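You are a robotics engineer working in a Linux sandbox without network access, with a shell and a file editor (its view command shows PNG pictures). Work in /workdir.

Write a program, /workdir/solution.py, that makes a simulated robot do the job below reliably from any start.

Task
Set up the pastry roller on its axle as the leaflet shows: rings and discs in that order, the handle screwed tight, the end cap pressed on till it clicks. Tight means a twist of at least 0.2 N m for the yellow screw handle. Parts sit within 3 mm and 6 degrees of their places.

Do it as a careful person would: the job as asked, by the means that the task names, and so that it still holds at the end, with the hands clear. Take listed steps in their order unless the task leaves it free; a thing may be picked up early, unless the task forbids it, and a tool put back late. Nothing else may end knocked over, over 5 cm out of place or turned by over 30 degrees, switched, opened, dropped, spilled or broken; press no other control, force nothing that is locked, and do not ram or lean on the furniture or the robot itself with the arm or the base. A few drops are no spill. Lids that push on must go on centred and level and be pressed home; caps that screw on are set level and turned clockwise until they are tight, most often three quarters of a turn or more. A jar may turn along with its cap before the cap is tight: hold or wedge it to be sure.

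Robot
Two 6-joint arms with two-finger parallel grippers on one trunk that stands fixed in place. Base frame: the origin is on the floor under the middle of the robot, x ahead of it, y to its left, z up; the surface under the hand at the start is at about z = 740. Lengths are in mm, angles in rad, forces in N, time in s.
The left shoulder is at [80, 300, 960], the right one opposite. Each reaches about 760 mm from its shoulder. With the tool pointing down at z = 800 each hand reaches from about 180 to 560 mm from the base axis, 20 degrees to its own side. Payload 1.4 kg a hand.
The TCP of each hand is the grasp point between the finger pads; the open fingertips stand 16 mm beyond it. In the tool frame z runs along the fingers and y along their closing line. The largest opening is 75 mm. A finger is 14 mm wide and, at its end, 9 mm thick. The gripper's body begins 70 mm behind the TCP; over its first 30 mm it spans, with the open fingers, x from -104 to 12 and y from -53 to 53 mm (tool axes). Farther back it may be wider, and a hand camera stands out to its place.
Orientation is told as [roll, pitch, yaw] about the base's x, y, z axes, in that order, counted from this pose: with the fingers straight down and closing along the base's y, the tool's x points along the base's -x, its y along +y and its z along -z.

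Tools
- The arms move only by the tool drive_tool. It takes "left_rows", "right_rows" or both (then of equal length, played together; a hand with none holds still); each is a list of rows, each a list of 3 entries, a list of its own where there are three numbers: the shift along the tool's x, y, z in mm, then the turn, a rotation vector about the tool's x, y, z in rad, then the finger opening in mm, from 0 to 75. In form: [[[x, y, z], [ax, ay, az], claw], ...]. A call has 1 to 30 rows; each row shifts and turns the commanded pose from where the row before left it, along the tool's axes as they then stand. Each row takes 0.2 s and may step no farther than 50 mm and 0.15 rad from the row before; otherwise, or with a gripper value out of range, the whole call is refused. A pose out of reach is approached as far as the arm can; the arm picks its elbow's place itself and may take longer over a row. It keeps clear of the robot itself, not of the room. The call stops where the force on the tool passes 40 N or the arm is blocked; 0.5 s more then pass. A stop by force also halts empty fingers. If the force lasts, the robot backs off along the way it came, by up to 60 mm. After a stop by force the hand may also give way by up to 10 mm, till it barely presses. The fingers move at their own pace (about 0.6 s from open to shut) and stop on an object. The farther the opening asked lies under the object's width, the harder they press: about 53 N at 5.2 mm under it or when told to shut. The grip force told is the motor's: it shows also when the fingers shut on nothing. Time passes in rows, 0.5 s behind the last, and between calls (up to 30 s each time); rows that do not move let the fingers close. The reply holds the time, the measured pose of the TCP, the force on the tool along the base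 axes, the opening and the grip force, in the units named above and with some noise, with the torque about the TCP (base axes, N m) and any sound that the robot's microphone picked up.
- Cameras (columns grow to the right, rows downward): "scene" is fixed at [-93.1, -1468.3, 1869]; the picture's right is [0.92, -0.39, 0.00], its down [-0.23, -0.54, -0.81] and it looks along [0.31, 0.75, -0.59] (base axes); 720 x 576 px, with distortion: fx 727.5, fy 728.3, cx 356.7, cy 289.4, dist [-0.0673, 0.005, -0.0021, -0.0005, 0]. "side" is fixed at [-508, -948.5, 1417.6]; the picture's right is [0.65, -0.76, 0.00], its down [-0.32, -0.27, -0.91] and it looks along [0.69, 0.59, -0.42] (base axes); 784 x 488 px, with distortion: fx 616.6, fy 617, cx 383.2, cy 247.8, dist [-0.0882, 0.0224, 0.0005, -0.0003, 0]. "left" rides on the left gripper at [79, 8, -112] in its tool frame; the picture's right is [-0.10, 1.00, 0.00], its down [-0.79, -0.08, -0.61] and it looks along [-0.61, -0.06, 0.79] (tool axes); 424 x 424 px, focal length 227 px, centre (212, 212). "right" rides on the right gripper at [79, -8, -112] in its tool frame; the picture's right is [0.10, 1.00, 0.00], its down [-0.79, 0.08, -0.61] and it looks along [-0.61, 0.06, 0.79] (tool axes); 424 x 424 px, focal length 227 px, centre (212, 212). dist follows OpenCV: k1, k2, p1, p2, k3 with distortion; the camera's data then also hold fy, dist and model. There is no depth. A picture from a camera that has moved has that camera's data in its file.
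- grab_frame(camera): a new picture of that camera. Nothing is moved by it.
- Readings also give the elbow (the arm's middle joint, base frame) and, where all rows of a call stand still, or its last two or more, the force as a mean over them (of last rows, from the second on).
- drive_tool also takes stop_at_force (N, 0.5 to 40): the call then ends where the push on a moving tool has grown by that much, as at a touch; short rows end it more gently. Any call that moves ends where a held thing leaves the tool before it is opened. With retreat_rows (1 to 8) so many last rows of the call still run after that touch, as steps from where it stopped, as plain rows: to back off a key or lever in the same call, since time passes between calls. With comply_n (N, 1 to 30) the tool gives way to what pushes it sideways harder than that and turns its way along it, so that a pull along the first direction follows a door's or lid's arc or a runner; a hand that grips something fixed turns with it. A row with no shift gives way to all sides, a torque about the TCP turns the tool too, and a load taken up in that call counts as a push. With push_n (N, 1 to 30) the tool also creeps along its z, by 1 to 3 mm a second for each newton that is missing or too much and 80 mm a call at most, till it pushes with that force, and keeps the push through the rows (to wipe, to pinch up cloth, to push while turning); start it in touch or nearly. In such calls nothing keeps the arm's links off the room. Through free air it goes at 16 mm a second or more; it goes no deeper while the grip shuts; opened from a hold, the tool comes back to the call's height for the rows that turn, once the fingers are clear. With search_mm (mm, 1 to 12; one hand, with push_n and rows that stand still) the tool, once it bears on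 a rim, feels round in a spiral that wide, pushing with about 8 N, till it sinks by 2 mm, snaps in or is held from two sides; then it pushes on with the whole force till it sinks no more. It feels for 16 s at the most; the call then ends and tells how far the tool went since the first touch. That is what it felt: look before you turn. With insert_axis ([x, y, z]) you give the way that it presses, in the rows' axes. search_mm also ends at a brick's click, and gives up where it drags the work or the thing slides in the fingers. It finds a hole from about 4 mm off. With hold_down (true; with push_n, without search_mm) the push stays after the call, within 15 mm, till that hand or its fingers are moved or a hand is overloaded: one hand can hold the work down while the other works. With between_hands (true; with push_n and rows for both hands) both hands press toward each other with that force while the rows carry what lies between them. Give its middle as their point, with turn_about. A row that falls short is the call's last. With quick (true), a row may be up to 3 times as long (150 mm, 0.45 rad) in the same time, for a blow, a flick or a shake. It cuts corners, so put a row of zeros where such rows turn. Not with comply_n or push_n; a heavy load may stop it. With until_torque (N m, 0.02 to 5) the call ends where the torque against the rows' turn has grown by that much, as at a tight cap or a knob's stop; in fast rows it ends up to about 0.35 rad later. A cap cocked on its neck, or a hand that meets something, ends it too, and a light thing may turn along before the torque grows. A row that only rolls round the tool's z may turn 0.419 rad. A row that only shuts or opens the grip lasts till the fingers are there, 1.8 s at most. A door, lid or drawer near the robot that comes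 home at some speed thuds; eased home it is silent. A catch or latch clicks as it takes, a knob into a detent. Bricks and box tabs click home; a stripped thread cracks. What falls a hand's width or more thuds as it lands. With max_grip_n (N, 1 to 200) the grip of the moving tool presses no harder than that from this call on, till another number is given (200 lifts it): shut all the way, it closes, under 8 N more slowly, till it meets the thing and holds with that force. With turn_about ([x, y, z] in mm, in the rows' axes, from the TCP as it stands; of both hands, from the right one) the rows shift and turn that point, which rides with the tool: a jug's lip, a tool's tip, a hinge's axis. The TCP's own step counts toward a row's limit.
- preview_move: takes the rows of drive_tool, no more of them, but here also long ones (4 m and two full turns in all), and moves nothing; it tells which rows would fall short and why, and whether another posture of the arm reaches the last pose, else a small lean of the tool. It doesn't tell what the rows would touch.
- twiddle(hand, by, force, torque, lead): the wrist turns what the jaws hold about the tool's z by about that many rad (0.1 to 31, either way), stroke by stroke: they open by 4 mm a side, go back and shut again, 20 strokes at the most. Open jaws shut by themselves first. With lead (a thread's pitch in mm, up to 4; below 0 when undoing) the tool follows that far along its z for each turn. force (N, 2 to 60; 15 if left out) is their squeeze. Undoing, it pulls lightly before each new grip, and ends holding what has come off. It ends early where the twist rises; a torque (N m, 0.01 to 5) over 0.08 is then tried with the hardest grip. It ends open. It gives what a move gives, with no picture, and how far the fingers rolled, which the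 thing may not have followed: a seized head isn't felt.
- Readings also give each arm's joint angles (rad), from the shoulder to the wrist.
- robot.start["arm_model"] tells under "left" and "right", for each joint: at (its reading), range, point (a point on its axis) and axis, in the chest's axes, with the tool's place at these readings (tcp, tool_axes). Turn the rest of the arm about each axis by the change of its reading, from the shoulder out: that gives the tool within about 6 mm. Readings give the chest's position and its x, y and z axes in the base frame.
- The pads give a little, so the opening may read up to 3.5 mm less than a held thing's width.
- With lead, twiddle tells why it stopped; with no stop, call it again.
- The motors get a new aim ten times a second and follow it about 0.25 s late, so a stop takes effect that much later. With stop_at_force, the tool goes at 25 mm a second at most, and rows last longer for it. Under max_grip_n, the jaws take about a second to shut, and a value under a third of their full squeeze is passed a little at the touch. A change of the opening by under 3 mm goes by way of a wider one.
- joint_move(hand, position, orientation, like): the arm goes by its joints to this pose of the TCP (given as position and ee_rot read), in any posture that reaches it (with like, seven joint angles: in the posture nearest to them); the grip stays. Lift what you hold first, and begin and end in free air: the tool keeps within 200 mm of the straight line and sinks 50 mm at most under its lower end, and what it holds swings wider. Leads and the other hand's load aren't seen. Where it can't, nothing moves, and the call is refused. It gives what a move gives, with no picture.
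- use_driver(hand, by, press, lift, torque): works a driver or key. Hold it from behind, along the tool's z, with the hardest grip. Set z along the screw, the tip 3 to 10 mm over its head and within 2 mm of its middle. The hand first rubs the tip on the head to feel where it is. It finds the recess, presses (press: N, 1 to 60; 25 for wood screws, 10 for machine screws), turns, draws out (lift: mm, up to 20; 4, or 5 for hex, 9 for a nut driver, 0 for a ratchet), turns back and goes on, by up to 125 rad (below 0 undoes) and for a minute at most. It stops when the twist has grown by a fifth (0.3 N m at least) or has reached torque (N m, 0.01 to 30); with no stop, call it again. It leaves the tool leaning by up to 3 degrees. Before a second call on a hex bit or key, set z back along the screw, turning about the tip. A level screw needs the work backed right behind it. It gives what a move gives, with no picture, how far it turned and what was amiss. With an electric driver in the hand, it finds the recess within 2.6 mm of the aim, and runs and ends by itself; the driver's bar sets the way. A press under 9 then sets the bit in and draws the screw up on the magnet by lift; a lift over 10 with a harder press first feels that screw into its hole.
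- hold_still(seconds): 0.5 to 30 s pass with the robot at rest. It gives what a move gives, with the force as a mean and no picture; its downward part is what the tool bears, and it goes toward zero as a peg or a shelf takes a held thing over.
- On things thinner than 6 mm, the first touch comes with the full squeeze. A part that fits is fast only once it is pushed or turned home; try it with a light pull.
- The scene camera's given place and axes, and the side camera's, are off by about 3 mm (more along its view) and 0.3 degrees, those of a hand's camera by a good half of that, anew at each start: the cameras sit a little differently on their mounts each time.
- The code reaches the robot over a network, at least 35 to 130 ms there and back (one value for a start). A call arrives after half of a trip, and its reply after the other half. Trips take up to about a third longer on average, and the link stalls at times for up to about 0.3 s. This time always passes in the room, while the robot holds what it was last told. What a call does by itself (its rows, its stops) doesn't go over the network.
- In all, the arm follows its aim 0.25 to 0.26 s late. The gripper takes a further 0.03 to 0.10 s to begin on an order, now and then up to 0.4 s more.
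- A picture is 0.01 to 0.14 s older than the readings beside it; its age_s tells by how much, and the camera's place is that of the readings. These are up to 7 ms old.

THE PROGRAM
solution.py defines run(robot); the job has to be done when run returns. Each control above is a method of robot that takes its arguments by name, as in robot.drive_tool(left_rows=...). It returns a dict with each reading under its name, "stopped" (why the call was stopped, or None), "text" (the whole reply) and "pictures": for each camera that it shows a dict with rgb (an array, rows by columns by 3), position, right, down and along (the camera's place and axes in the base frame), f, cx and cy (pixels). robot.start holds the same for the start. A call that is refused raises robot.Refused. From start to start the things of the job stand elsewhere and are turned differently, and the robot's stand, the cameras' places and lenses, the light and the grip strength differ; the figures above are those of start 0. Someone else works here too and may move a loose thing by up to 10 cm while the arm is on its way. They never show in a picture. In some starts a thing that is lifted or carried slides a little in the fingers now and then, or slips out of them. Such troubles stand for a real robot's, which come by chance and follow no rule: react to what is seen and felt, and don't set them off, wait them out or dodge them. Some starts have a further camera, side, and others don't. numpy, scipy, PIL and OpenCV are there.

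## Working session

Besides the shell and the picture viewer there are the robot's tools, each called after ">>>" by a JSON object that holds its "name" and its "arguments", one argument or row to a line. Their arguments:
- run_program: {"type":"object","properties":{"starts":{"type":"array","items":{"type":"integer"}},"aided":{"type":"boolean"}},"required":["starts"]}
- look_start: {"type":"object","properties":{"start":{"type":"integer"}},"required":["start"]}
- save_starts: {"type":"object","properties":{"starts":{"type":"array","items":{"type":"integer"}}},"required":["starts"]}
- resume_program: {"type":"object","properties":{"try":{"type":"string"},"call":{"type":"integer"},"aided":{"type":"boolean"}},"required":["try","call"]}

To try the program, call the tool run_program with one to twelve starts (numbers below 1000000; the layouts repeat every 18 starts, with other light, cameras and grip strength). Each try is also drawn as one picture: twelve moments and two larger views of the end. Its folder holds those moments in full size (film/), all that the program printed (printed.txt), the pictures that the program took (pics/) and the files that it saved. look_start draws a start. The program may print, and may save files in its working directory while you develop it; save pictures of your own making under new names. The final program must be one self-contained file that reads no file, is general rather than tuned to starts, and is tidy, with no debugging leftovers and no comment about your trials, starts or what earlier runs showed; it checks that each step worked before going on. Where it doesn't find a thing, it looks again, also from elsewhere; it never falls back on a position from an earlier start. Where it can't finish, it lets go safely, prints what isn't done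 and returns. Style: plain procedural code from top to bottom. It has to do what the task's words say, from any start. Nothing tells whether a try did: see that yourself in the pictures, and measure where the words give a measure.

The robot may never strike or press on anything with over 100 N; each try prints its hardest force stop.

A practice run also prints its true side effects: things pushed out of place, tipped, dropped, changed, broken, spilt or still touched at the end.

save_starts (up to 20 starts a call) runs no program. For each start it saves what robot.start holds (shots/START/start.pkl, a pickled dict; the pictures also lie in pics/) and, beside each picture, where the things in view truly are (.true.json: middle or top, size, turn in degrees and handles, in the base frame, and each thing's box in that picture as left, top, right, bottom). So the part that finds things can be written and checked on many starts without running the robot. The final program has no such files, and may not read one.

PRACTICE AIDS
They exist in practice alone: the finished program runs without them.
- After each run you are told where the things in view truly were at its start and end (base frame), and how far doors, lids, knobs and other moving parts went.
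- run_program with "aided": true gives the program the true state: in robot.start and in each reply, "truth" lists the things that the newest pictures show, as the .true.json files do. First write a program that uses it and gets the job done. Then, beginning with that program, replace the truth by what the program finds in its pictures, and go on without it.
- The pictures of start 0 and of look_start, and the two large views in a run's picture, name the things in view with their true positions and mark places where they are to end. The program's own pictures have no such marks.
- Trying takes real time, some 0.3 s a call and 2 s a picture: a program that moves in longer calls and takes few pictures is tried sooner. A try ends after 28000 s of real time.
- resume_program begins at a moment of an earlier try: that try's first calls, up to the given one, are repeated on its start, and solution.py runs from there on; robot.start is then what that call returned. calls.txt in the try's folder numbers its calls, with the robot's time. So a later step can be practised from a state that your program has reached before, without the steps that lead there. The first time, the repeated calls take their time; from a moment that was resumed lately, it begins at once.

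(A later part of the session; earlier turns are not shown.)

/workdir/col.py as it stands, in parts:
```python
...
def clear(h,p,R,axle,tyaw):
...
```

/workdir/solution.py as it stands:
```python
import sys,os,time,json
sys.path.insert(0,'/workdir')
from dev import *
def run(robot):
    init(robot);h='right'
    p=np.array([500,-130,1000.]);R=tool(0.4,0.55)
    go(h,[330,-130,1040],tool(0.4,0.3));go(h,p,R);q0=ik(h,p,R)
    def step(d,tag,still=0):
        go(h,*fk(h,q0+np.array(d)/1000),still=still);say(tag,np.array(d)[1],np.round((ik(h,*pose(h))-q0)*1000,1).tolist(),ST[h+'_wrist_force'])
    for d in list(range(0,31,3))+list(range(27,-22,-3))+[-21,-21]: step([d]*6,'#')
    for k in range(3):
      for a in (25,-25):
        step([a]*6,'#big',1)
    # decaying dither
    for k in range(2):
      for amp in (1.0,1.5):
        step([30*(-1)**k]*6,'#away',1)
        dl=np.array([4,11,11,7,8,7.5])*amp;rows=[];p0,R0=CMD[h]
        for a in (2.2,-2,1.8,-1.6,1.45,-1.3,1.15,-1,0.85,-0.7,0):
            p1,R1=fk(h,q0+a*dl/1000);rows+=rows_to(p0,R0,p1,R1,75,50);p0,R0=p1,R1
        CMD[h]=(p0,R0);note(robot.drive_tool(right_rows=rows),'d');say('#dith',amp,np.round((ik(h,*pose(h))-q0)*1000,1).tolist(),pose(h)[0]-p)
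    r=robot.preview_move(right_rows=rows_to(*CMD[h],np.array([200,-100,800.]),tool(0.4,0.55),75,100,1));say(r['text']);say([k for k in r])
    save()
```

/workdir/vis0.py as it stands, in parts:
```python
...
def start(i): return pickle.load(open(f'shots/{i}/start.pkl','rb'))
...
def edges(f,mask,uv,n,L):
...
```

```bash
cd /workdir; mkdir -p src; cat > src/a_geometry.py <<'E'
"""Set up the pastry roller: rings and discs on the axle, handle screwed tight, end cap clicked on.

Lengths are in mm and angles in rad, in the robot's base frame.
"""
import cv2
import numpy as np
from scipy.optimize import least_squares

TABLE_Z = 740.0
ORDER = ["white", "disc", "orange", "disc", "green", "disc", "blue", "disc", "white"]
HEIGHT = {"white": 10, "disc": 10, "orange": 18, "green": 18, "blue": 18, "handle": 64, "cap": 17.5}
RADIUS = {"white": 28, "disc": 26.5, "orange": 24, "green": 24, "blue": 24, "handle": 17, "cap": 14}
BOARD_HALF, BOARD_TOP, PEG_PITCH, PEG_SEAT = 122.0, 8.0, 86.0, 16.0
AXLE_SEAT, AXLE_SHOULDER, AXLE_TIP = 72.0, 187.0, 201.0

UP = np.array([0.0, 0.0, 1.0])
DOWN = np.diag([-1.0, 1.0, -1.0])
SIDE = {"left": 1, "right": -1}

arms = {}
world = {}


class Unfinished(Exception):
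    """The job cannot be taken any further."""


# ---------------------------------------------------------------- geometry

def norm(v):
    return np.linalg.norm(v, axis=-1)


def wrap(angle, period=2 * np.pi):
    return (angle + period / 2) % period - period / 2


def rotation(vector):
    return cv2.Rodrigues(np.asarray(vector, float))[0]


def rotation_vector(R):
    skew = np.array([R[2, 1] - R[1, 2], R[0, 2] - R[2, 0], R[1, 0] - R[0, 1]]) / 2
    return skew / np.sinc(np.arctan2(norm(skew), (np.trace(R) - 1) / 2) / np.pi)


def about(axis, angle):
    """Rotation matrices about base axis 0, 1 or 2."""
    i, j = (axis + 1) % 3, (axis + 2) % 3
    R = np.zeros(np.shape(angle) + (3, 3))
    R[..., axis, axis] = 1
    R[..., i, i] = R[..., j, j] = np.cos(angle)
    R[..., j, i] = np.sin(angle)
    R[..., i, j] = -np.sin(angle)
    return R


def turned(R, v):
    return np.einsum("...ij,...j->...i", R, v)


def attitude(yaw, tilt):
    """Tool axes with a level closing line and the fingers leaning by tilt toward the heading yaw."""
    return about(2, yaw) @ about(1, -tilt) @ DOWN


def yaw_and_tilt(R):
    yaw = np.arctan2(-R[0, 1], R[1, 1])
    return yaw, np.arctan2(R[0, 2] * np.cos(yaw) + R[1, 2] * np.sin(yaw), -R[2, 2])


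def heading(yaw):
    return np.stack([np.cos(yaw), np.sin(yaw), 0 * yaw], -1)


def circle(radius, z, count=36):
    return radius * heading(np.arange(count) * 2 * np.pi / count) + z * UP


def drum(radius, low, high, count=36):
    return np.vstack([circle(radius, low, count), circle(radius, high, count)])


def slab(half, low, high):
    return np.array([[x, y, z] for x in (-half, half) for y in (-half, half) for z in (low, high)], float)


# ---------------------------------------------------------------- arm model

JOINT_LOW = np.array([-2.583, -1.536, 0.035, -1.536, 0.035, -2.059])
JOINT_HIGH = np.array([3.019, 2.059, 3.054, 1.536, 3.107, 2.059])
UPPER_ARM, FOREARM, FOREARM_ANGLE = 264.0, np.hypot(245, 60), np.arctan2(245, 60)
WRIST_DROP, WRIST_TO_TCP = 74.0, np.array([44.0, 0.0, 166.3])

# What sets an arm's true pose apart from its readings, and how large each term is apt to be.
OFFSETS, SHIFT, LEAN, LENGTHS = slice(0, 6), slice(6, 9), slice(9, 11), slice(11, 13)
SAG, TOOL, MOUNT, PLAY = slice(13, 17), slice(17, 20), slice(20, 23), 23
ERROR_SPREAD = np.r_[0.02, 0.03, 0.03, 0.08, 0.04, 0.04, 20, 8, 8, 0.01, 0.02, 2, 2,
                     [0.005] * 4, [0.8] * 3, [0.003] * 3, 0.0007]
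USUAL_PLAY = 0.0024
AS_READ = np.zeros(len(ERROR_SPREAD))


def arm_base(hand, errors):
    return np.array([60.0, 300.0 * SIDE[hand], 960.0]) + errors[SHIFT], rotation([*errors[LEAN], 0])


def link_pitches(q):
    fore = q[..., 1] + q[..., 2] - np.pi / 2
    return q[..., 1], fore + FOREARM_ANGLE, fore + q[..., 3] - np.pi / 2


def joint_errors(q, errors):
    upper, fore, wrist = np.sin(link_pitches(q))
    sag, zero = errors[SAG], 0 * upper
    return errors[OFFSETS] + np.stack([zero, sag[0] * upper + sag[1] * fore, sag[2] * fore,
                                       sag[3] * wrist, zero, zero], -1)


def forward(hand, q, errors):
    """TCP, tool axes and the arm's corner points (elbow, wrist, wrist centre, wrist motor)."""
    side = SIDE[hand]
    q = q + joint_errors(q, errors)
    base, lean = arm_base(hand, errors)
    plane = lean @ about(2, -side * q[..., 0])
    upper, fore, last = (plane @ about(1, pitch) for pitch in link_pitches(q))
    elbow = base + 20 * plane[..., 0] + (UPPER_ARM + errors[LENGTHS][0]) * upper[..., 2]
    wrist = elbow + (FOREARM + errors[LENGTHS][1]) * fore[..., 2]
    centre = wrist - WRIST_DROP * last[..., 2]
    R = last @ about(0, side * (q[..., 4] - np.pi / 2)) @ about(2, side * q[..., 5]) @ DOWN
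    return centre + R @ (WRIST_TO_TCP + errors[TOOL]), R, (elbow, wrist, centre, centre + 62 * last[..., 0])


def inverse(hand, p, R, errors):
    """Joint readings that bring the TCP to this pose; nan where it is out of reach."""
    side = SIDE[hand]
    base, lean = arm_base(hand, errors)
    centre = (p - R @ (WRIST_TO_TCP + errors[TOOL]) - base) @ lean
    swing = np.arctan2(centre[..., 1], centre[..., 0])
    M = about(2, -swing) @ lean.T @ R @ DOWN
    pitch = np.arctan2(M[..., 0, 2], M[..., 2, 2])
    out = norm(centre[..., :2]) - 20 + WRIST_DROP * np.sin(pitch)
    up = centre[..., 2] + WRIST_DROP * np.cos(pitch)
    a, b = np.array([UPPER_ARM, FOREARM]) + errors[LENGTHS]
    with np.errstate(invalid="ignore"):
        bend = np.arccos((out ** 2 + up ** 2 - a * a - b * b) / (2 * a * b))
    shoulder = np.arctan2(out, up) - np.arctan2(b * np.sin(bend), a + b * np.cos(bend))
    q = np.stack([-side * swing, shoulder, np.pi / 2 + bend - FOREARM_ANGLE,
                  np.pi / 2 + pitch - shoulder - bend + FOREARM_ANGLE,
                  np.pi / 2 - side * np.arcsin(np.clip(M[..., 1, 2], -1, 1)),
                  side * np.arctan2(M[..., 1, 0], M[..., 1, 1])], -1)
    return q - joint_errors(q - joint_errors(q, errors), errors)


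def link_angles(q, play, errors):
    """The first joint's link trails its motor by some play, on the side it last moved from."""
    return q - np.eye(6)[0] * play * (USUAL_PLAY + errors[PLAY])


def tool_pose(hand):
    arm = arms[hand]
    return forward(hand, link_angles(arm["q"], arm["play"], arm["errors"]), arm["errors"])[:2]


def camera_pose(hand, q, play, errors):
    p, R, _ = forward(hand, link_angles(q, play, errors), errors)
    place, axes = arms[hand]["camera"]
    return p + R @ place, R @ rotation(errors[MOUNT]) @ axes


E
cat > src/c_vision.py <<'E'
# ---------------------------------------------------------------- pictures

def colour_masks(image):
    red, green, blue = np.moveaxis(image, -1, 0)
    warm, mild, value = np.log(red / green), np.log(green / blue), image.max(-1)
    grey = (abs(warm - 0.01) < 0.09) & (abs(mild - 0.01) < 0.14)
    masks = {
        "yellow": (mild > 0.7) & (warm < 0.12 + 0.16 * mild) & (warm > -0.1) & (value > 45),
        "orange": (warm > 0.42) & (mild > 0.45) & (warm > 0.2 + 0.2 * mild) & (value > 60),
        "green": (warm < -0.25) & (mild > 0.38) & (value > 25),
        "blue": (mild < -0.2) & (warm < -0.2) & (value > 30),
        "white": grey & (value > 150),
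        "grey": grey & (value > 45),
        "black": (value < 85) & (abs(warm) < 0.25) & (abs(mild) < 0.25),
        "wood": (warm > 0.13) & (warm < 0.5) & (mild > 0.15) & (mild < 0.62) & (value > 45),
        "table": (warm < -0.09) & (warm > -0.3) & (mild > -0.06) & (mild < 0.22) & (value > 70),
    }
    return {name: mask.astype(np.float32) for name, mask in masks.items()}


def develop(picture, camera):
    """Turn a picture into a view: colours balanced on the mint table top, sorted into masks."""
    raw = picture["rgb"].astype(np.float32) + 2
    warm, mild = np.log(raw[..., 0] / raw[..., 1]), np.log(raw[..., 1] / raw[..., 2])
    table = (warm < -0.05) & (warm > -0.35) & (mild > -0.05) & (mild < 0.35) & (raw[..., 1] > 70)
    gains = world.setdefault("gains", {})
    if table.mean() > 0.04:
        gains[camera] = np.float32([142, 170, 162]) / np.median(raw[table], 0)
    image = raw * gains.get(camera, np.float32(1))
    u, _, v = np.linalg.svd(np.array([picture["right"], picture["down"], picture["along"]]).T)
    return {"image": image, "masks": colour_masks(image), "p": np.array(picture["position"], float), "R": u @ v,
            "f": np.array([picture["f"], picture.get("fy", picture["f"])]),
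            "centre": np.array([picture["cx"], picture["cy"]]) - 0.5,
            "dist": np.array(picture.get("dist", np.zeros(5)), float), "in_front": []}


def project(view, points):
    local = (points - view["p"]) @ view["R"]
    x, y = np.moveaxis(local[..., :2] / np.maximum(local[..., 2:], 5), -1, 0)
    k1, k2, p1, p2, k3 = view["dist"]
    r = np.minimum(x * x + y * y, 2)
    stretch = 1 + r * (k1 + r * (k2 + r * k3))
    bent = np.stack([x * stretch + 2 * p1 * x * y + p2 * (r + 2 * x * x),
                     y * stretch + p1 * (r + 2 * y * y) + 2 * p2 * x * y], -1)
    return view["centre"] + view["f"] * bent


def back_project(view, pixels, z):
    flat = cv2.undistortPoints(((pixels - view["centre"]) / view["f"])[:, None], np.eye(3), view["dist"])[:, 0]
    rays = np.c_[flat, np.ones(len(flat))] @ view["R"].T
    return view["p"] + rays * ((z - view["p"][2]) / np.minimum(rays[:, 2:], -1e-3))


def sample(image, pixels):
    grid = pixels.reshape(-1, pixels.shape[-2], 2).astype(np.float32)
    values = [cv2.remap(image, grid[i:i + 30000], None, cv2.INTER_LINEAR) for i in range(0, len(grid), 30000)]
    return np.concatenate(values).reshape(pixels.shape[:-1] + image.shape[2:])


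def in_picture(view, pixels, border=4):
    size = np.array(view["image"].shape[1::-1])
    return ((pixels > border) & (pixels < size - 1 - border)).all(-1)


# ---------------------------------------------------------------- shapes

def ring_shape(colour, radius):
    return [(colour, np.vstack([drum(radius - 1.2, 0, 18), drum(radius, 1.2, 16.8)]))]


def finger_shape(side, opening):
    """Corners of a finger in the tool frame."""
    corners = np.array([[7, 0, 14.5], [-5, 0, 14.5], [7, 3, 14.5], [-5, 3, 14.5], [11, 0, -68], [11, 26, -68],
                        [-68, 0, -68], [-68, 26, -68]], float)
    return (corners + [0, opening / 2, 0]) * [1, side, 1]


# Each kind of thing as convex pieces with their colours, standing on its own origin.
SHAPES = {
    "white": [("white", circle(27.8, 9.7))],
    "disc": [("yellow", drum(13, 0, 10))]
            + [("yellow", drum(9, 3.5, 6.5, 24) + centre) for centre in circle(17.5, 0, 12)],
    "orange": ring_shape("orange", 23.4),
    "green": ring_shape("green", 23.4),
    "blue": ring_shape("blue", 23.8),
    "handle": [("yellow", drum(17, 0, 4)), ("yellow", drum(13.9, 4, 56, 6)), ("yellow", drum(4.5, 56, 64))],
    "cap": [("black", np.vstack([drum(14, 0, 14), circle(11, 17.5)]))],
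    "board": [("wood", slab(BOARD_HALF, 0, BOARD_TOP))],
    "axle": [("yellow", drum(17, AXLE_SEAT - 4, AXLE_SEAT)), ("yellow", drum(12.5, 42, AXLE_SEAT - 4)),
             ("any", drum(6, AXLE_SEAT, AXLE_SHOULDER))],
}
SYMMETRY = {"disc": np.pi / 6, "handle": np.pi / 3}


def new_thing(kind, p, yaw=0.0):
    return {"kind": kind, "p": np.array(p, float), "R": about(2, yaw)}


def pieces(thing):
    return [(colour, thing["p"] + points @ thing["R"].T) for colour, points in SHAPES[thing["kind"]]]


def paint(canvas, view, points, value):
    pixels = np.clip(project(view, points), -3000, 3000)
    cv2.fillConvexPoly(canvas, cv2.convexHull(np.int32(np.round(pixels * 16))), value, shift=4)


def outline(view, points):
    """Points along a convex piece's outline, two pixels apart, with their outward normals."""
    pixels = project(view, points)
    first = cv2.convexHull(pixels.astype(np.float32), returnPoints=False).ravel()
    second = np.roll(first, -1)
    sides = pixels[second] - pixels[first]
    ends = np.r_[0, np.cumsum(norm(sides))]
    places = np.arange(1, ends[-1], max(2, ends[-1] / 500))
    k = np.searchsorted(ends, places) - 1
    share = ((places - ends[k]) / norm(sides)[k])[:, None]
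    normals = sides[k, ::-1] * [1, -1] / norm(sides)[k, None]
    return points[first[k]] * (1 - share) + points[second[k]] * share, normals


def visible_outlines(view, things, others):
    """For each thing, the stretches of its outline that nothing known hides: (index, colour, points, normals)."""
    layers = [(norm(points.mean(0) - view["p"]) + 1e4 * (thing["kind"] == "board"), index, colour, points)
              for index, thing in enumerate(things + others) for colour, points in pieces(thing)
              if ((points - view["p"]) @ view["R"][:, 2]).min() > 15]
    layers.sort(key=lambda layer: -layer[0])
    canvas = np.full(view["image"].shape[:2], -1, np.int32)
    for rank, layer in enumerate(layers):
        paint(canvas, view, layer[3], rank)
    for points in view["in_front"]:
        paint(canvas, view, points, len(layers))
    colours = np.array([layer[2] for layer in layers] + ["", ""])
    found = []
    for rank, (_, index, colour, points) in enumerate(layers):
        if index < len(things):
            points, normals = outline(view, points)
            pixels = project(view, points)
            free = in_picture(view, pixels)
            for step in (1.6, 3):
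                column, row = np.int32(np.round(pixels + step * normals) * free[:, None]).T
                beyond = canvas[row, column]
                free &= (beyond <= rank) & ((colours[beyond] != colour) | (beyond == rank))
            if free.any():
                found.append((index, colour, points[free], normals[free]))
    return found


def find_edges(view, colour, pixels, normals, reach):
    """How far along each normal the edge of this colour lies, and whether there is one."""
    steps = np.arange(-reach - 2.5, reach + 2.6, 0.5)
    line = pixels[:, None] + steps[:, None] * normals[:, None]
    profile, rows, k = sample(view["image"], line), np.arange(len(line)), np.arange(5, len(steps) - 5)
    if colour == "any":
        contrast = np.minimum(norm(profile[:, k - 2] - profile[:, k + 2]) / 22, 1.2)
        contrast += 0.002 * norm(profile[:, k - 1] - profile[:, k + 1])
    else:
        total = np.c_[np.zeros(len(line)), np.cumsum(sample(view["masks"][colour], line), 1)]
        contrast = (total[:, k] - total[:, k - 5] - total[:, k + 6] + total[:, k + 1]) / 5
    best = np.argmax(contrast - 0.25 * abs(steps[k]) / reach, 1)
    window = profile[rows[:, None], k[best, None] + np.arange(-5, 6)]
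    inside, outside = window[:, :2].mean(1), window[:, -2:].mean(1)
    jump = inside - outside
    share = np.einsum("nsc,nc->ns", window - outside[:, None], jump) / (norm(jump)[:, None] ** 2 + 1)
    offsets = steps[k[best]] - 2.75 + 0.5 * np.clip(share, 0, 1).sum(1)
    found = (contrast[rows, best] > 0.6) & (norm(jump) > 12) & in_picture(view, pixels + offsets[:, None] * normals)
    if colour == "wood":
        found &= colour_masks(outside + 1)["table"] > 0
    return offsets, found


def nudged(body, change):
    return {**body, "p": body["p"] + change[:3], "R": rotation(change[3:]) @ body["R"]}


def align(view, things, spreads, camera_spread=0.0, others=(), reaches=(6, 4, 2.5, 2)):
    """Fit the things and the camera to the picture's edges.

    A spread is a 6 x 6 matrix, or its diagonal, that tells how far a body may shift and turn.
    Gives the fitted view and things, the share of each outline that was matched, and the covariance.
    """
    prior = np.zeros((6 * len(things) + 7,) * 2)
    for i, spread in enumerate([camera_spread, *spreads]):
        prior[6 * i:6 * i + 6, 6 * i:6 * i + 6] = spread if np.ndim(spread) == 2 else np.eye(6) * spread
    prior[-1, -1] = 0.25
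    x, information = np.zeros(len(prior)), np.eye(len(prior))
    matched, expected = np.zeros(len(things)), np.zeros(len(things))

    def bodies():
        change = (prior @ x)[:-1].reshape(-1, 6)
        return nudged(view, change[0]), [nudged(thing, c) for thing, c in zip(things, change[1:])]

    for reach in reaches:
        seen, placed = bodies()
        rows, misses, owners = [np.zeros((0, len(x)))], [np.zeros(0)], [np.zeros(0, int)]
        expected[:] = 0
        for index, colour, points, normals in visible_outlines(seen, placed, list(others)):
            pixels = project(seen, points)
            offsets, found = find_edges(seen, colour, pixels, normals, reach)
            slope = np.stack([((project(seen, points + 0.1 * e) - pixels) * normals).sum(1) for e in np.eye(3)], 1) * 10
            row = np.zeros((len(points), len(x)))
            row[:, :6] = -np.c_[slope, np.cross(points - seen["p"], slope)]
            row[:, 6 * index + 6:6 * index + 12] = np.c_[slope, np.cross(points - placed[index]["p"], slope)]
            row[:, -1] = 1
            rows.append(row[found] @ prior)
            misses.append(offsets[found])
            owners.append(np.full(found.sum(), index))
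            expected[index] += len(points)
        rows, misses, owners = np.vstack(rows), np.concatenate(misses), np.concatenate(owners)
        misses = misses + rows[:, :-1] @ x[:-1]
        for scale in (reach, reach / 2, reach / 3, reach / 3):
            weights = 1 / (1 + ((misses - rows @ x) / scale) ** 2) / max(0.8, reach / 3) ** 2
            information = np.eye(len(x)) + rows.T @ (rows * weights[:, None])
            x = np.linalg.solve(information, rows.T @ (weights * misses))
        matched = np.bincount(owners, abs(misses - rows @ x) < 1, len(things))
    return *bodies(), matched / np.maximum(expected, 12), prior @ np.linalg.inv(information) @ prior.T


def fit_thing(view, thing, spread, others=(), reaches=(8, 5, 3, 2, 2)):
    """Fit one thing, trying its lobes or corners both ways. Gives the thing and the share matched."""
    turns = (0, SYMMETRY[thing["kind"]] / 2) if thing["kind"] in SYMMETRY else (0,)
    fits = [align(view, [{**thing, "R": thing["R"] @ about(2, turn)}], [spread], 0.0, others, reaches)
            for turn in turns]
    best = max(fits, key=lambda fit: fit[2][0])
    return best[1][0], best[2][0]


E
cat > src/d_survey.py <<'E'
# ---------------------------------------------------------------- finding things

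def in_workspace(p):
    reach = np.minimum(*(norm(p[..., :2] - [60, 300 * side]) for side in SIDE.values()))
    return (p[..., 0] > 120) & (reach < 800)


def open_mask(view, colour, known):
    """A colour's mask without the pixels that the fingers or known things account for."""
    hidden = np.zeros(view["image"].shape[:2], np.uint8)
    for points in view["in_front"] + [points for thing in known for _, points in pieces(thing)]:
        if ((points - view["p"]) @ view["R"][:, 2]).min() > 5:
            paint(hidden, view, points, 1)
    return view["masks"][colour] * (1 - cv2.dilate(hidden, np.ones((3, 3), np.uint8)))


def spot(view, kind, z, known=(), R=np.eye(3)):
    """Places at height z where a patch has this kind's colour, size and shape: (score, place), best first."""
    colour = SHAPES[kind][0][0]
    body = np.vstack([points for c, points in SHAPES[kind] if c == colour])
    if kind == "white":
        body = drum(28, 5, 10)
    body = body[::max(1, len(body) // 48)] @ R.T
    mask = open_mask(view, colour, known)
    pixels = np.argwhere(mask > 0)[:, ::-1].astype(float)
    if not len(pixels):
        return []
    middle = (body.min(0) + body.max(0)) / 2
    places = back_project(view, pixels, z + middle[2]) - middle
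    places = np.unique(np.round(places[in_workspace(places)] / 3), axis=0) * 3
    places[:, 2] = z
    if not len(places):
        return []
    corners = project(view, places[:, None] + body)
    rim = np.take_along_axis(corners, np.argmax(corners @ circle(1, 0, 16)[:, :2].T, 1)[..., None], 1)
    centre = (rim.min(1, keepdims=True) + rim.max(1, keepdims=True)) / 2
    spokes = rim - centre
    inner = np.concatenate([centre + share * spokes for share in (0.6, 0.8)], 1)
    outer = centre + spokes * (1.2 + 1.5 / (norm(spokes)[..., None] + 0.1))
    ground = sample(np.maximum(view["masks"]["table"], view["masks"]["wood"]), outer).mean(1)
    score = sample(mask, inner).mean(1) * (1 - sample(mask, outer).mean(1)) * (norm(spokes).mean(1) > 3)
    if kind == "axle":
        stand = project(view, places[:, None] + np.vstack([circle(14, 22, 8), circle(32, 8, 8)]))
        score *= sample(view["masks"]["grey"], stand).mean(1) * np.minimum(1, 0.2 + 4 * ground)
    else:
        score *= np.minimum(1, ground / 0.5)
    found = []
    while score.max() > 0.3 and len(found) < 8:
        best = np.argmax(score)
        found.append((score[best], places[best]))
        score[norm(places - places[best]) < 36] = 0
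    return found


def find_board(view):
    """The peg board as the best square of wood and parts on the table: (score, thing)."""
    grid = np.stack(np.meshgrid(np.arange(0, 900, 4.0), np.arange(-800, 800, 4.0), TABLE_Z + BOARD_TOP), -1)[:, :, 0]
    pixels, masks = project(view, grid), view["masks"]
    plan = sample(masks["wood"] + 0.7 * (masks["yellow"] - masks["table"]), pixels)
    offsets = np.stack(np.meshgrid(*[np.arange(-200, 201, 4.0)] * 2, 0), -1)[:, :, 0]
    best = (0, None)
    for yaw in np.arange(0, np.pi / 2, 0.04):
        edge = abs(offsets @ about(2, yaw)).max(-1)
        inner, outer = edge < BOARD_HALF, (edge >= BOARD_HALF) & (edge < BOARD_HALF + 20)
        score = cv2.filter2D(plan, -1, np.float32(inner / inner.sum() - 0.6 * outer / outer.sum()))
        score *= in_workspace(grid)
        k = np.unravel_index(np.argmax(score), score.shape)
        if score[k] > best[0]:
            best = (score[k], new_thing("board", grid[k] - BOARD_TOP * UP, yaw))
    return best


def find_leaflet(view):
    """The leaning leaflet behind the board: (score, heading toward it, distance of its foot from the board)."""
    yaw, distance = np.meshgrid(np.arange(-1.6, 1.61, 0.035), np.arange(170, 460, 5.0))
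    along, across = heading(yaw)[..., None, :], heading(yaw + np.pi / 2)[..., None, :]
    foot = world["board"]["p"] + distance[..., None, None] * along + np.linspace(-130, 130, 27)[:, None] * across
    slope = 0.57 * along + UP
    grey = view["image"].mean(-1)
    inked = np.float32(cv2.morphologyEx(grey, cv2.MORPH_BLACKHAT, np.ones((9, 9), np.uint8)) > 35)
    face = np.concatenate([project(view, foot + height * slope) for height in range(30, 200, 20)], -2)
    score = (sample(view["masks"]["table"], project(view, foot - 12 * along)).mean(-1)
             * sample(view["masks"]["grey"], project(view, foot + 10 * slope)).mean(-1)
             * sample(view["masks"]["grey"], face).mean(-1) * np.minimum(1, 8 * sample(inked, face).mean(-1)))
    k = np.unravel_index(np.argmax(score), score.shape)
    return score[k], yaw[k], distance[k]


def pegs():
    board = world["board"]
    grid = np.array([[i * PEG_PITCH, j * PEG_PITCH, PEG_SEAT] for i in (-1, 0, 1) for j in (-1, 0, 1)])
    return board["p"] + grid @ board["R"].T


def beyond_board(p):
    """How far a place lies outside the board's edge; below zero on it."""
    return abs((p - world["board"]["p"]) @ world["board"]["R"])[..., :2].max(-1) - BOARD_HALF


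def fixtures():
    return [world["axle"]] + world["stack"]


def find_parts(view, kinds):
    """The loose parts of these kinds that a view shows: (score, thing), best first."""
    found = []
    for kind in kinds:
        for z in (TABLE_Z + PEG_SEAT, TABLE_Z + BOARD_TOP, TABLE_Z):
            for score, p in spot(view, kind, z, fixtures()):
                if z == TABLE_Z + PEG_SEAT:
                    fits = norm(pegs() - p).min() < 14 and kind not in ("handle", "cap")
                else:
                    fits = (beyond_board(p) < 0) == (z > TABLE_Z)
                if fits and norm((p - world["axle"]["p"])[:2]) > 30:
                    found.append((score + 0.1 * (z == TABLE_Z + PEG_SEAT), new_thing(kind, p)))
    kept = []
    for score, thing in sorted(found, key=lambda pair: -pair[0]):
        colour = SHAPES[thing["kind"]][0][0]
        middle = project(view, thing["p"] + HEIGHT[thing["kind"]] / 2 * UP)
        size = view["f"][0] * 22 / norm(thing["p"] - view["p"])
        if all(c != colour or norm(m - middle) > size for _, _, c, m in kept):
            kept.append((score, thing, colour, middle))
    return [entry[:2] for entry in kept]


E
cat > build.py <<'E'
import glob,sys,re
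src=''.join(open(f).read() for f in sorted(glob.glob('/workdir/src/*.py')))
final='final' in sys.argv
if final: src=''.join(l for l in src.splitlines(True) if not l.rstrip().endswith('#D'))
open('/workdir/core.py','w').write(src)
if final: open('/workdir/solution.py','w').write(src.rstrip()+'\n')
else:
    tail=open('/workdir/devtail.py').read()
    if len(sys.argv)>1: tail+=open(sys.argv[1]).read()
    open('/workdir/solution.py','w').write(src+tail)
E
touch devtail.py; cat > s1.py <<'E'
from core import *
import core,pickle,json,time,sys
np.set_printoptions(suppress=True,linewidth=200,precision=1)
KN={'white guide ring':'white','yellow fluted disc':'disc','orange ribbed ring':'orange','green dotted ring':'green','blue grooved ring':'blue','yellow screw handle':'handle','black end cap':'cap'}
def tr(i):
    T=json.load(open(f'shots/{i}/pics/000_scene.true.json'))['things'];return T
if __name__=='__main__':
 for i in (map(int,sys.argv[1:]) if sys.argv[1:] else range(18)):
  s=pickle.load(open(f'shots/{i}/start.pkl','rb'));T=tr(i)
  for cam in('scene','side'):
    if cam not in s['pictures']: continue
    world.clear();t=time.time();v=develop(s['pictures'][cam],cam);sc,b=find_board(v);world['board']=b;world['stack']=[]
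    ax=spot(v,'axle',TABLE_Z);A=[x['centre'] for x in T if 'axle' in x['name']]
    o=f"{i} {cam} board {sc:.2f} {norm((b['p']-T[3]['centre'])[:2]):.0f} axle {[round(float(a[0]),2) for a in ax]} {norm((ax[0][1]-A[0])[:2]) if A and ax else -1:.0f} leaf {np.array(find_leaflet(v))*[10,57.3,1]}"
    if not ax: print(o);continue
    world['axle']=new_thing('axle',ax[0][1]);good=[];bad=[]
    for sc,th in find_parts(v,HEIGHT):
        d=min(norm((th['p']-x['centre'])[:2]) for x in T if KN.get(x['name'])==th['kind'])
        (good if d<15 else bad).append((th['kind'],round(float(sc),2),int(d)))
    print(o,len(good),'low',good[-2:],'maxerr',max(g[2] for g in good),'BAD',bad,'%.1fs'%(time.time()-t))
E
python3 build.py; python3 s1.py | tr -d "'"
```

```text
0 scene board 1.06 7 axle [0.48, 0.47, 0.3] 1361 leaf [  7.5   0.6 265. ] 11 low [(orange, 0.91, 7), (cap, 0.73, 9)] maxerr 9 BAD [(cap, 0.72, 766), (white, 0.7, 695), (cap, 0.66, 493), (cap, 0.65, 595), (cap, 0.62, 1023), (cap, 0.6, 834), (cap, 0.56, 840), (disc, 0.55, 92), (cap, 0.54, 576), (white, 0.52, 592), (white, 0.51, 353), (white, 0.5, 319), (white, 0.49, 507), (disc, 0.43, 337)] 13.4s
0 side board 0.95 15 axle [0.57, 0.53, 0.47, 0.42, 0.39, 0.38, 0.32] 210 leaf [  6.7   4.6 260. ] 6 low [(green, 0.82, 12), (cap, 0.68, 8)] maxerr 12 BAD [(disc, 1.1, 17), (disc, 1.1, 19), (disc, 1.1, 17), (handle, 0.97, 21), (white, 0.91, 414), (disc, 0.68, 65), (cap, 0.63, 133), (white, 0.63, 311), (white, 0.63, 547), (cap, 0.59, 641), (cap, 0.54, 251), (disc, 0.52, 329), (white, 0.52, 461), (cap, 0.5, 297), (white, 0.48, 311), (cap, 0.48, 570), (white, 0.48, 551), (cap, 0.43, 531)] 12.1s
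1 scene board 1.13 1 axle [0.5] 3 leaf [  8.3  44.7 265. ] 11 low [(cap, 0.96, 3), (white, 0.73, 7)] maxerr 8 BAD [(white, 0.56, 440), (white, 0.54, 300), (white, 0.53, 289), (white, 0.51, 337), (cap, 0.51, 563), (white, 0.49, 424), (white, 0.49, 203), (cap, 0.46, 793), (cap, 0.42, 186), (cap, 0.42, 511), (cap, 0.41, 537), (handle, 0.41, 41), (cap, 0.38, 358), (cap, 0.37, 498), (blue, 0.31, 34)] 12.4s
1 side board 0.84 15 axle [0.33] 9 leaf [  4.7  40.7 260. ] 11 low [(handle, 0.85, 14), (cap, 0.72, 9)] maxerr 14 BAD [(cap, 0.61, 537), (cap, 0.58, 507), (white, 0.58, 420), (disc, 0.53, 117), (white, 0.52, 430), (white, 0.5, 311), (white, 0.49, 199), (white, 0.48, 271), (white, 0.44, 203), (cap, 0.41, 397), (cap, 0.39, 496), (cap, 0.39, 352), (handle, 0.39, 318), (handle, 0.39, 67), (disc, 0.32, 317)] 5.0s
2 scene board 1.10 3 axle [0.58] 3 leaf [  9.   52.7 280. ] 11 low [(cap, 0.88, 3), (disc, 0.8, 11)] maxerr 11 BAD [(cap, 0.63, 296), (white, 0.61, 314), (cap, 0.57, 814), (cap, 0.56, 491), (white, 0.52, 317), (cap, 0.51, 421), (white, 0.47, 266), (white, 0.46, 267), (white, 0.46, 225), (white, 0.45, 342), (handle, 0.43, 105), (cap, 0.41, 495), (cap, 0.4, 332), (cap, 0.38, 690), (handle, 0.36, 45), (handle, 0.3, 34)] 12.8s
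2 side board 0.86 5 axle [0.6] 12 leaf [  9.   52.7 285. ] 6 low [(green, 1.0, 13), (handle, 0.91, 8)] maxerr 13 BAD [(orange, 1.0, 16), (blue, 1.0, 23), (cap, 0.79, 15), (white, 0.66, 66), (white, 0.64, 400), (white, 0.6, 229), (white, 0.56, 455), (cap, 0.55, 168), (white, 0.54, 312), (disc, 0.5, 421), (cap, 0.5, 157), (cap, 0.49, 501), (cap, 0.46, 192), (cap, 0.44, 150), (cap, 0.43, 477), (cap, 0.43, 160)] 9.5s
3 scene board 1.14 7 axle [0.58, 0.36] 8 leaf [  7.9  44.7 240. ] 11 low [(orange, 0.94, 3), (cap, 0.77, 1)] maxerr 10 BAD [(white, 0.62, 344), (white, 0.61, 225), (white, 0.56, 254), (white, 0.55, 280), (white, 0.55, 216), (white, 0.54, 451), (cap, 0.52, 749), (cap, 0.5, 559), (cap, 0.47, 440), (cap, 0.46, 888), (cap, 0.45, 530), (cap, 0.39, 915), (cap, 0.37, 557), (handle, 0.33, 277)] 16.2s
3 side board 0.81 12 axle [0.59] 15 leaf [  8.2  44.7 245. ] 6 low [(cap, 0.89, 6), (disc, 0.65, 13)] maxerr 14 BAD [(white, 1.05, 18), (green, 1.0, 17), (blue, 1.0, 23), (white, 0.9, 62), (cap, 0.59, 439), (white, 0.49, 333), (white, 0.49, 355), (cap, 0.48, 81), (white, 0.45, 308), (white, 0.43, 338), (disc, 0.43, 336), (white, 0.42, 472), (cap, 0.4, 680), (cap, 0.39, 503), (white, 0.38, 446), (cap, 0.35, 214), (handle, 0.33, 64)] 4.0s
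4 scene board 0.95 1 axle [0.52] 6 leaf [  9.1  -3.4 285. ] 11 low [(white, 0.97, 12), (disc, 0.68, 8)] maxerr 12 BAD [(cap, 0.67, 1030), (white, 0.67, 406), (cap, 0.67, 466), (cap, 0.61, 385), (cap, 0.55, 1036), (white, 0.53, 338), (cap, 0.52, 458), (cap, 0.51, 1014), (cap, 0.5, 220), (white, 0.49, 325), (white, 0.49, 503), (white, 0.49, 308), (white, 0.46, 256), (handle, 0.41, 37), (handle, 0.4, 163), (disc, 0.38, 618)] 10.6s
4 side board 1.06 25 axle [0.54] 22 leaf [  9.   -3.4 280. ] 1 low [(blue, 1.0, 13)] maxerr 13 BAD [(disc, 1.1, 17), (disc, 1.1, 15), (disc, 1.1, 17), (disc, 1.1, 23), (white, 1.06, 15), (green, 1.0, 17), (orange, 0.96, 20), (handle, 0.91, 22), (white, 0.9, 24), (cap, 0.78, 25), (white, 0.71, 307), (white, 0.61, 301), (cap, 0.58, 161), (white, 0.52, 314), (white, 0.51, 240), (white, 0.5, 205), (white, 0.49, 210), (handle, 0.46, 53), (cap, 0.35, 355), (cap, 0.34, 110), (disc, 0.34, 314), (cap, 0.33, 237), (cap, 0.31, 272)] 4.1s
5 scene board 1.19 8 axle [0.63] -1 leaf [  9.   46.7 275. ] 11 low [(cap, 0.91, 5), (orange, 0.89, 5)] maxerr 11 BAD [(white, 0.81, 430), (white, 0.63, 337), (white, 0.55, 354), (white, 0.52, 289), (white, 0.46, 308), (cap, 0.44, 348), (handle, 0.44, 520), (handle, 0.42, 530), (cap, 0.41, 427), (cap, 0.39, 344), (cap, 0.36, 393), (cap, 0.36, 494), (handle, 0.35, 622), (cap, 0.34, 415), (cap, 0.32, 407)] 17.9s
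5 side board 0.96 7 axle [0.66] -1 leaf [  9.2  48.7 285. ] 9 low [(handle, 0.98, 4), (cap, 0.59, 14)] maxerr 14 BAD [(white, 1.07, 15), (blue, 0.99, 17), (white, 0.53, 368), (white, 0.53, 609), (cap, 0.51, 532), (white, 0.5, 340), (cap, 0.49, 400), (disc, 0.49, 375), (white, 0.49, 278), (white, 0.44, 248), (cap, 0.44, 413), (cap, 0.43, 414), (white, 0.43, 224), (cap, 0.4, 418)] 7.3s
6 scene board 1.07 9 axle [0.56, 0.35] 4 leaf [  8.9 -13.5 260. ] 10 low [(blue, 0.88, 1), (disc, 0.6, 8)] maxerr 10 BAD [(white, 0.84, 618), (cap, 0.79, 783), (cap, 0.73, 523), (cap, 0.71, 442), (white, 0.7, 412), (cap, 0.67, 783), (cap, 0.66, 787), (cap, 0.65, 560), (white, 0.62, 218), (cap, 0.58, 605), (white, 0.58, 398), (white, 0.57, 502), (white, 0.57, 244), (disc, 0.33, 39)] 15.7s
6 side board 1.08 8 axle [0.64] 2 leaf [  9.  -13.5 260. ] 10 low [(orange, 0.99, 3), (cap, 0.85, 3)] maxerr 5 BAD [(white, 0.6, 285), (cap, 0.59, 324), (white, 0.56, 268), (cap, 0.56, 356), (white, 0.51, 248), (disc, 0.5, 289), (white, 0.49, 322), (cap, 0.46, 279), (white, 0.46, 293), (white, 0.45, 225), (cap, 0.4, 451), (disc, 0.38, 216)] 8.0s
7 scene board 1.10 10 axle [0.46] -1 leaf [  7.4  40.7 285. ] 11 low [(disc, 0.96, 10), (cap, 0.96, 2)] maxerr 10 BAD [(cap, 0.68, 531), (white, 0.6, 322), (white, 0.57, 421), (cap, 0.55, 859), (white, 0.55, 334), (white, 0.54, 447), (white, 0.5, 337), (white, 0.5, 222), (handle, 0.46, 308), (disc, 0.44, 331), (cap, 0.42, 702), (cap, 0.4, 481), (cap, 0.37, 857), (cap, 0.36, 91), (cap, 0.36, 742)] 10.3s
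7 side board 0.95 34 axle [0.34] -1 leaf [  7.5  40.7 275. ] 1 low [(cap, 0.77, 13)] maxerr 13 BAD [(disc, 1.08, 34), (disc, 1.08, 30), (disc, 1.07, 28), (disc, 1.07, 32), (green, 1.0, 24), (blue, 0.98, 31), (handle, 0.94, 40), (orange, 0.92, 25), (white, 0.75, 599), (white, 0.62, 26), (white, 0.57, 31), (disc, 0.56, 147), (white, 0.53, 423), (white, 0.53, 683), (white, 0.52, 304), (cap, 0.52, 483), (disc, 0.5, 308), (white, 0.5, 208), (white, 0.48, 308), (cap, 0.47, 153), (cap, 0.44, 175), (cap, 0.44, 158), (cap, 0.44, 73), (cap, 0.42, 317), (handle, 0.41, 40)] 7.8s
8 scene board 1.06 9 axle [0.53] 4 leaf [  8.5  40.7 295. ] 11 low [(cap, 0.69, 7), (disc, 0.55, 1)] maxerr 10 BAD [(white, 0.7, 407), (white, 0.57, 346), (white, 0.53, 375), (cap, 0.53, 367), (white, 0.52, 422), (cap, 0.51, 390), (cap, 0.49, 252), (white, 0.48, 299), (white, 0.46, 329), (cap, 0.43, 563), (handle, 0.41, 48), (handle, 0.39, 32), (cap, 0.35, 443), (cap, 0.35, 373)] 8.8s
8 side board 0.66 551 axle [] -1 leaf [  0.  -91.7 170. ]
9 scene board 1.11 7 axle [0.82] 12 leaf [  8.3 -11.5 300. ] 10 low [(orange, 0.96, 11), (cap, 0.9, 11)] maxerr 13 BAD [(white, 0.95, 17), (cap, 0.56, 261), (white, 0.56, 240), (white, 0.55, 266), (white, 0.53, 311), (handle, 0.53, 355), (cap, 0.53, 214), (cap, 0.51, 328), (white, 0.49, 178), (white, 0.47, 308), (white, 0.45, 318), (cap, 0.38, 381), (cap, 0.34, 98), (cap, 0.34, 640), (cap, 0.33, 372)] 8.1s
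9 side board 0.90 16 axle [0.41] 11 leaf [  9.1  -3.4 290. ] 8 low [(white, 0.92, 7), (cap, 0.9, 13)] maxerr 14 BAD [(disc, 0.98, 29), (white, 0.94, 29), (white, 0.89, 657), (white, 0.74, 667), (white, 0.73, 451), (white, 0.66, 755), (white, 0.65, 282), (cap, 0.63, 1083), (disc, 0.56, 176), (disc, 0.53, 146), (cap, 0.46, 196), (disc, 0.45, 333), (cap, 0.44, 410), (disc, 0.43, 19), (cap, 0.36, 159), (cap, 0.36, 242)] 5.8s
10 scene board 1.20 16 axle [0.62, 0.33] 17 leaf [  8.8  -1.4 305. ] 2 low [(blue, 1.0, 13), (cap, 0.92, 14)] maxerr 14 BAD [(white, 1.1, 17), (white, 1.1, 17), (disc, 1.1, 15), (disc, 1.1, 17), (disc, 1.1, 16), (disc, 1.1, 18), (orange, 1.0, 15), (green, 1.0, 16), (handle, 1.0, 16), (white, 0.55, 359), (white, 0.53, 280), (white, 0.52, 244), (white, 0.5, 260), (white, 0.5, 344), (cap, 0.48, 436), (white, 0.44, 302), (cap, 0.43, 380), (cap, 0.38, 278), (handle, 0.36, 53), (cap, 0.35, 369), (disc, 0.32, 158), (handle, 0.31, 259)] 11.9s
10 side board 0.99 16 axle [0.42] 14 leaf [  8.7   2.6 305. ] 9 low [(orange, 0.88, 6), (cap, 0.67, 4)] maxerr 8 BAD [(white, 0.96, 25), (white, 0.83, 51), (cap, 0.77, 270), (white, 0.62, 354), (white, 0.6, 385), (white, 0.6, 349), (white, 0.56, 287), (disc, 0.53, 163), (disc, 0.53, 360), (white, 0.53, 189), (cap, 0.45, 470)] 4.4s
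11 scene board 1.05 7 axle [0.51] 1 leaf [  8.8  46.7 270. ] 11 low [(handle, 1.0, 1), (cap, 0.94, 3)] maxerr 10 BAD [(white, 0.59, 335), (white, 0.54, 291), (white, 0.51, 400), (white, 0.51, 308), (cap, 0.51, 499), (white, 0.51, 454), (white, 0.5, 314), (cap, 0.45, 469), (cap, 0.42, 471), (cap, 0.41, 193), (handle, 0.38, 52), (cap, 0.36, 483), (cap, 0.35, 698)] 8.3s
11 side board 0.80 6 axle [0.38] 15 leaf [  9.1  42.7 270. ] 10 low [(green, 0.68, 13), (cap, 0.52, 12)] maxerr 14 BAD [(white, 0.92, 33), (white, 0.58, 347), (cap, 0.56, 480), (white, 0.48, 229), (white, 0.47, 222), (white, 0.46, 305), (white, 0.45, 205), (white, 0.44, 454), (cap, 0.43, 359), (cap, 0.43, 338), (cap, 0.43, 492), (disc, 0.42, 75), (cap, 0.42, 193), (cap, 0.4, 223), (handle, 0.33, 261), (disc, 0.32, 342)] 6.9s
12 scene board 1.14 4 axle [0.53] -1 leaf [  8.8  46.7 255. ] 11 low [(cap, 0.96, 2), (white, 0.77, 9)] maxerr 9 BAD [(white, 0.54, 279), (white, 0.54, 226), (cap, 0.53, 439), (white, 0.52, 452), (white, 0.51, 307), (white, 0.5, 450), (white, 0.48, 327), (cap, 0.48, 344), (cap, 0.45, 625), (cap, 0.42, 404), (handle, 0.41, 40), (cap, 0.4, 358), (cap, 0.34, 395)] 9.3s
12 side board 1.02 4 axle [0.45] -1 leaf [  8.3  46.7 260. ] 10 low [(orange, 1.0, 2), (cap, 0.89, 2)] maxerr 6 BAD [(white, 0.91, 20), (white, 0.6, 223), (white, 0.59, 179), (white, 0.55, 324), (white, 0.53, 186), (cap, 0.52, 394), (handle, 0.51, 96), (white, 0.5, 210), (cap, 0.46, 338), (cap, 0.46, 412), (cap, 0.44, 337), (disc, 0.42, 248), (cap, 0.41, 345), (cap, 0.41, 452), (blue, 0.34, 34)] 7.1s
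13 scene board 1.10 7 axle [0.55] 4 leaf [  8.8  52.7 295. ] 11 low [(cap, 0.95, 1), (white, 0.71, 7)] maxerr 7 BAD [(cap, 0.69, 514), (white, 0.57, 346), (white, 0.54, 308), (white, 0.51, 449), (white, 0.5, 275), (white, 0.5, 221), (white, 0.5, 349), (cap, 0.48, 427), (cap, 0.46, 484), (cap, 0.46, 245), (cap, 0.44, 503), (cap, 0.42, 499), (handle, 0.41, 44), (cap, 0.4, 268), (handle, 0.37, 32)] 66.1s
13 side board 0.93 16 axle [0.47] 2 leaf [  6.7  54.7 300. ] 8 low [(cap, 0.69, 2), (white, 0.6, 4)] maxerr 12 BAD [(disc, 1.0, 22), (blue, 0.98, 53), (handle, 0.94, 17), (white, 0.54, 513), (cap, 0.53, 495), (cap, 0.53, 290), (disc, 0.52, 113), (white, 0.52, 346), (cap, 0.48, 526), (white, 0.47, 200), (cap, 0.47, 253), (disc, 0.47, 223), (cap, 0.46, 218), (cap, 0.46, 182), (white, 0.44, 331), (white, 0.38, 249)] 24.7sTraceback (most recent call last):
  File "/workdir/s1.py", line 20, in <module>
    print(o,len(good),'low',good[-2:],'maxerr',max(g[2] for g in good),'BAD',bad,'%.1fs'%(time.time()-t))
                                               ~~~^^^^^^^^^^^^^^^^^^^^
ValueError: max() iterable argument is empty
```

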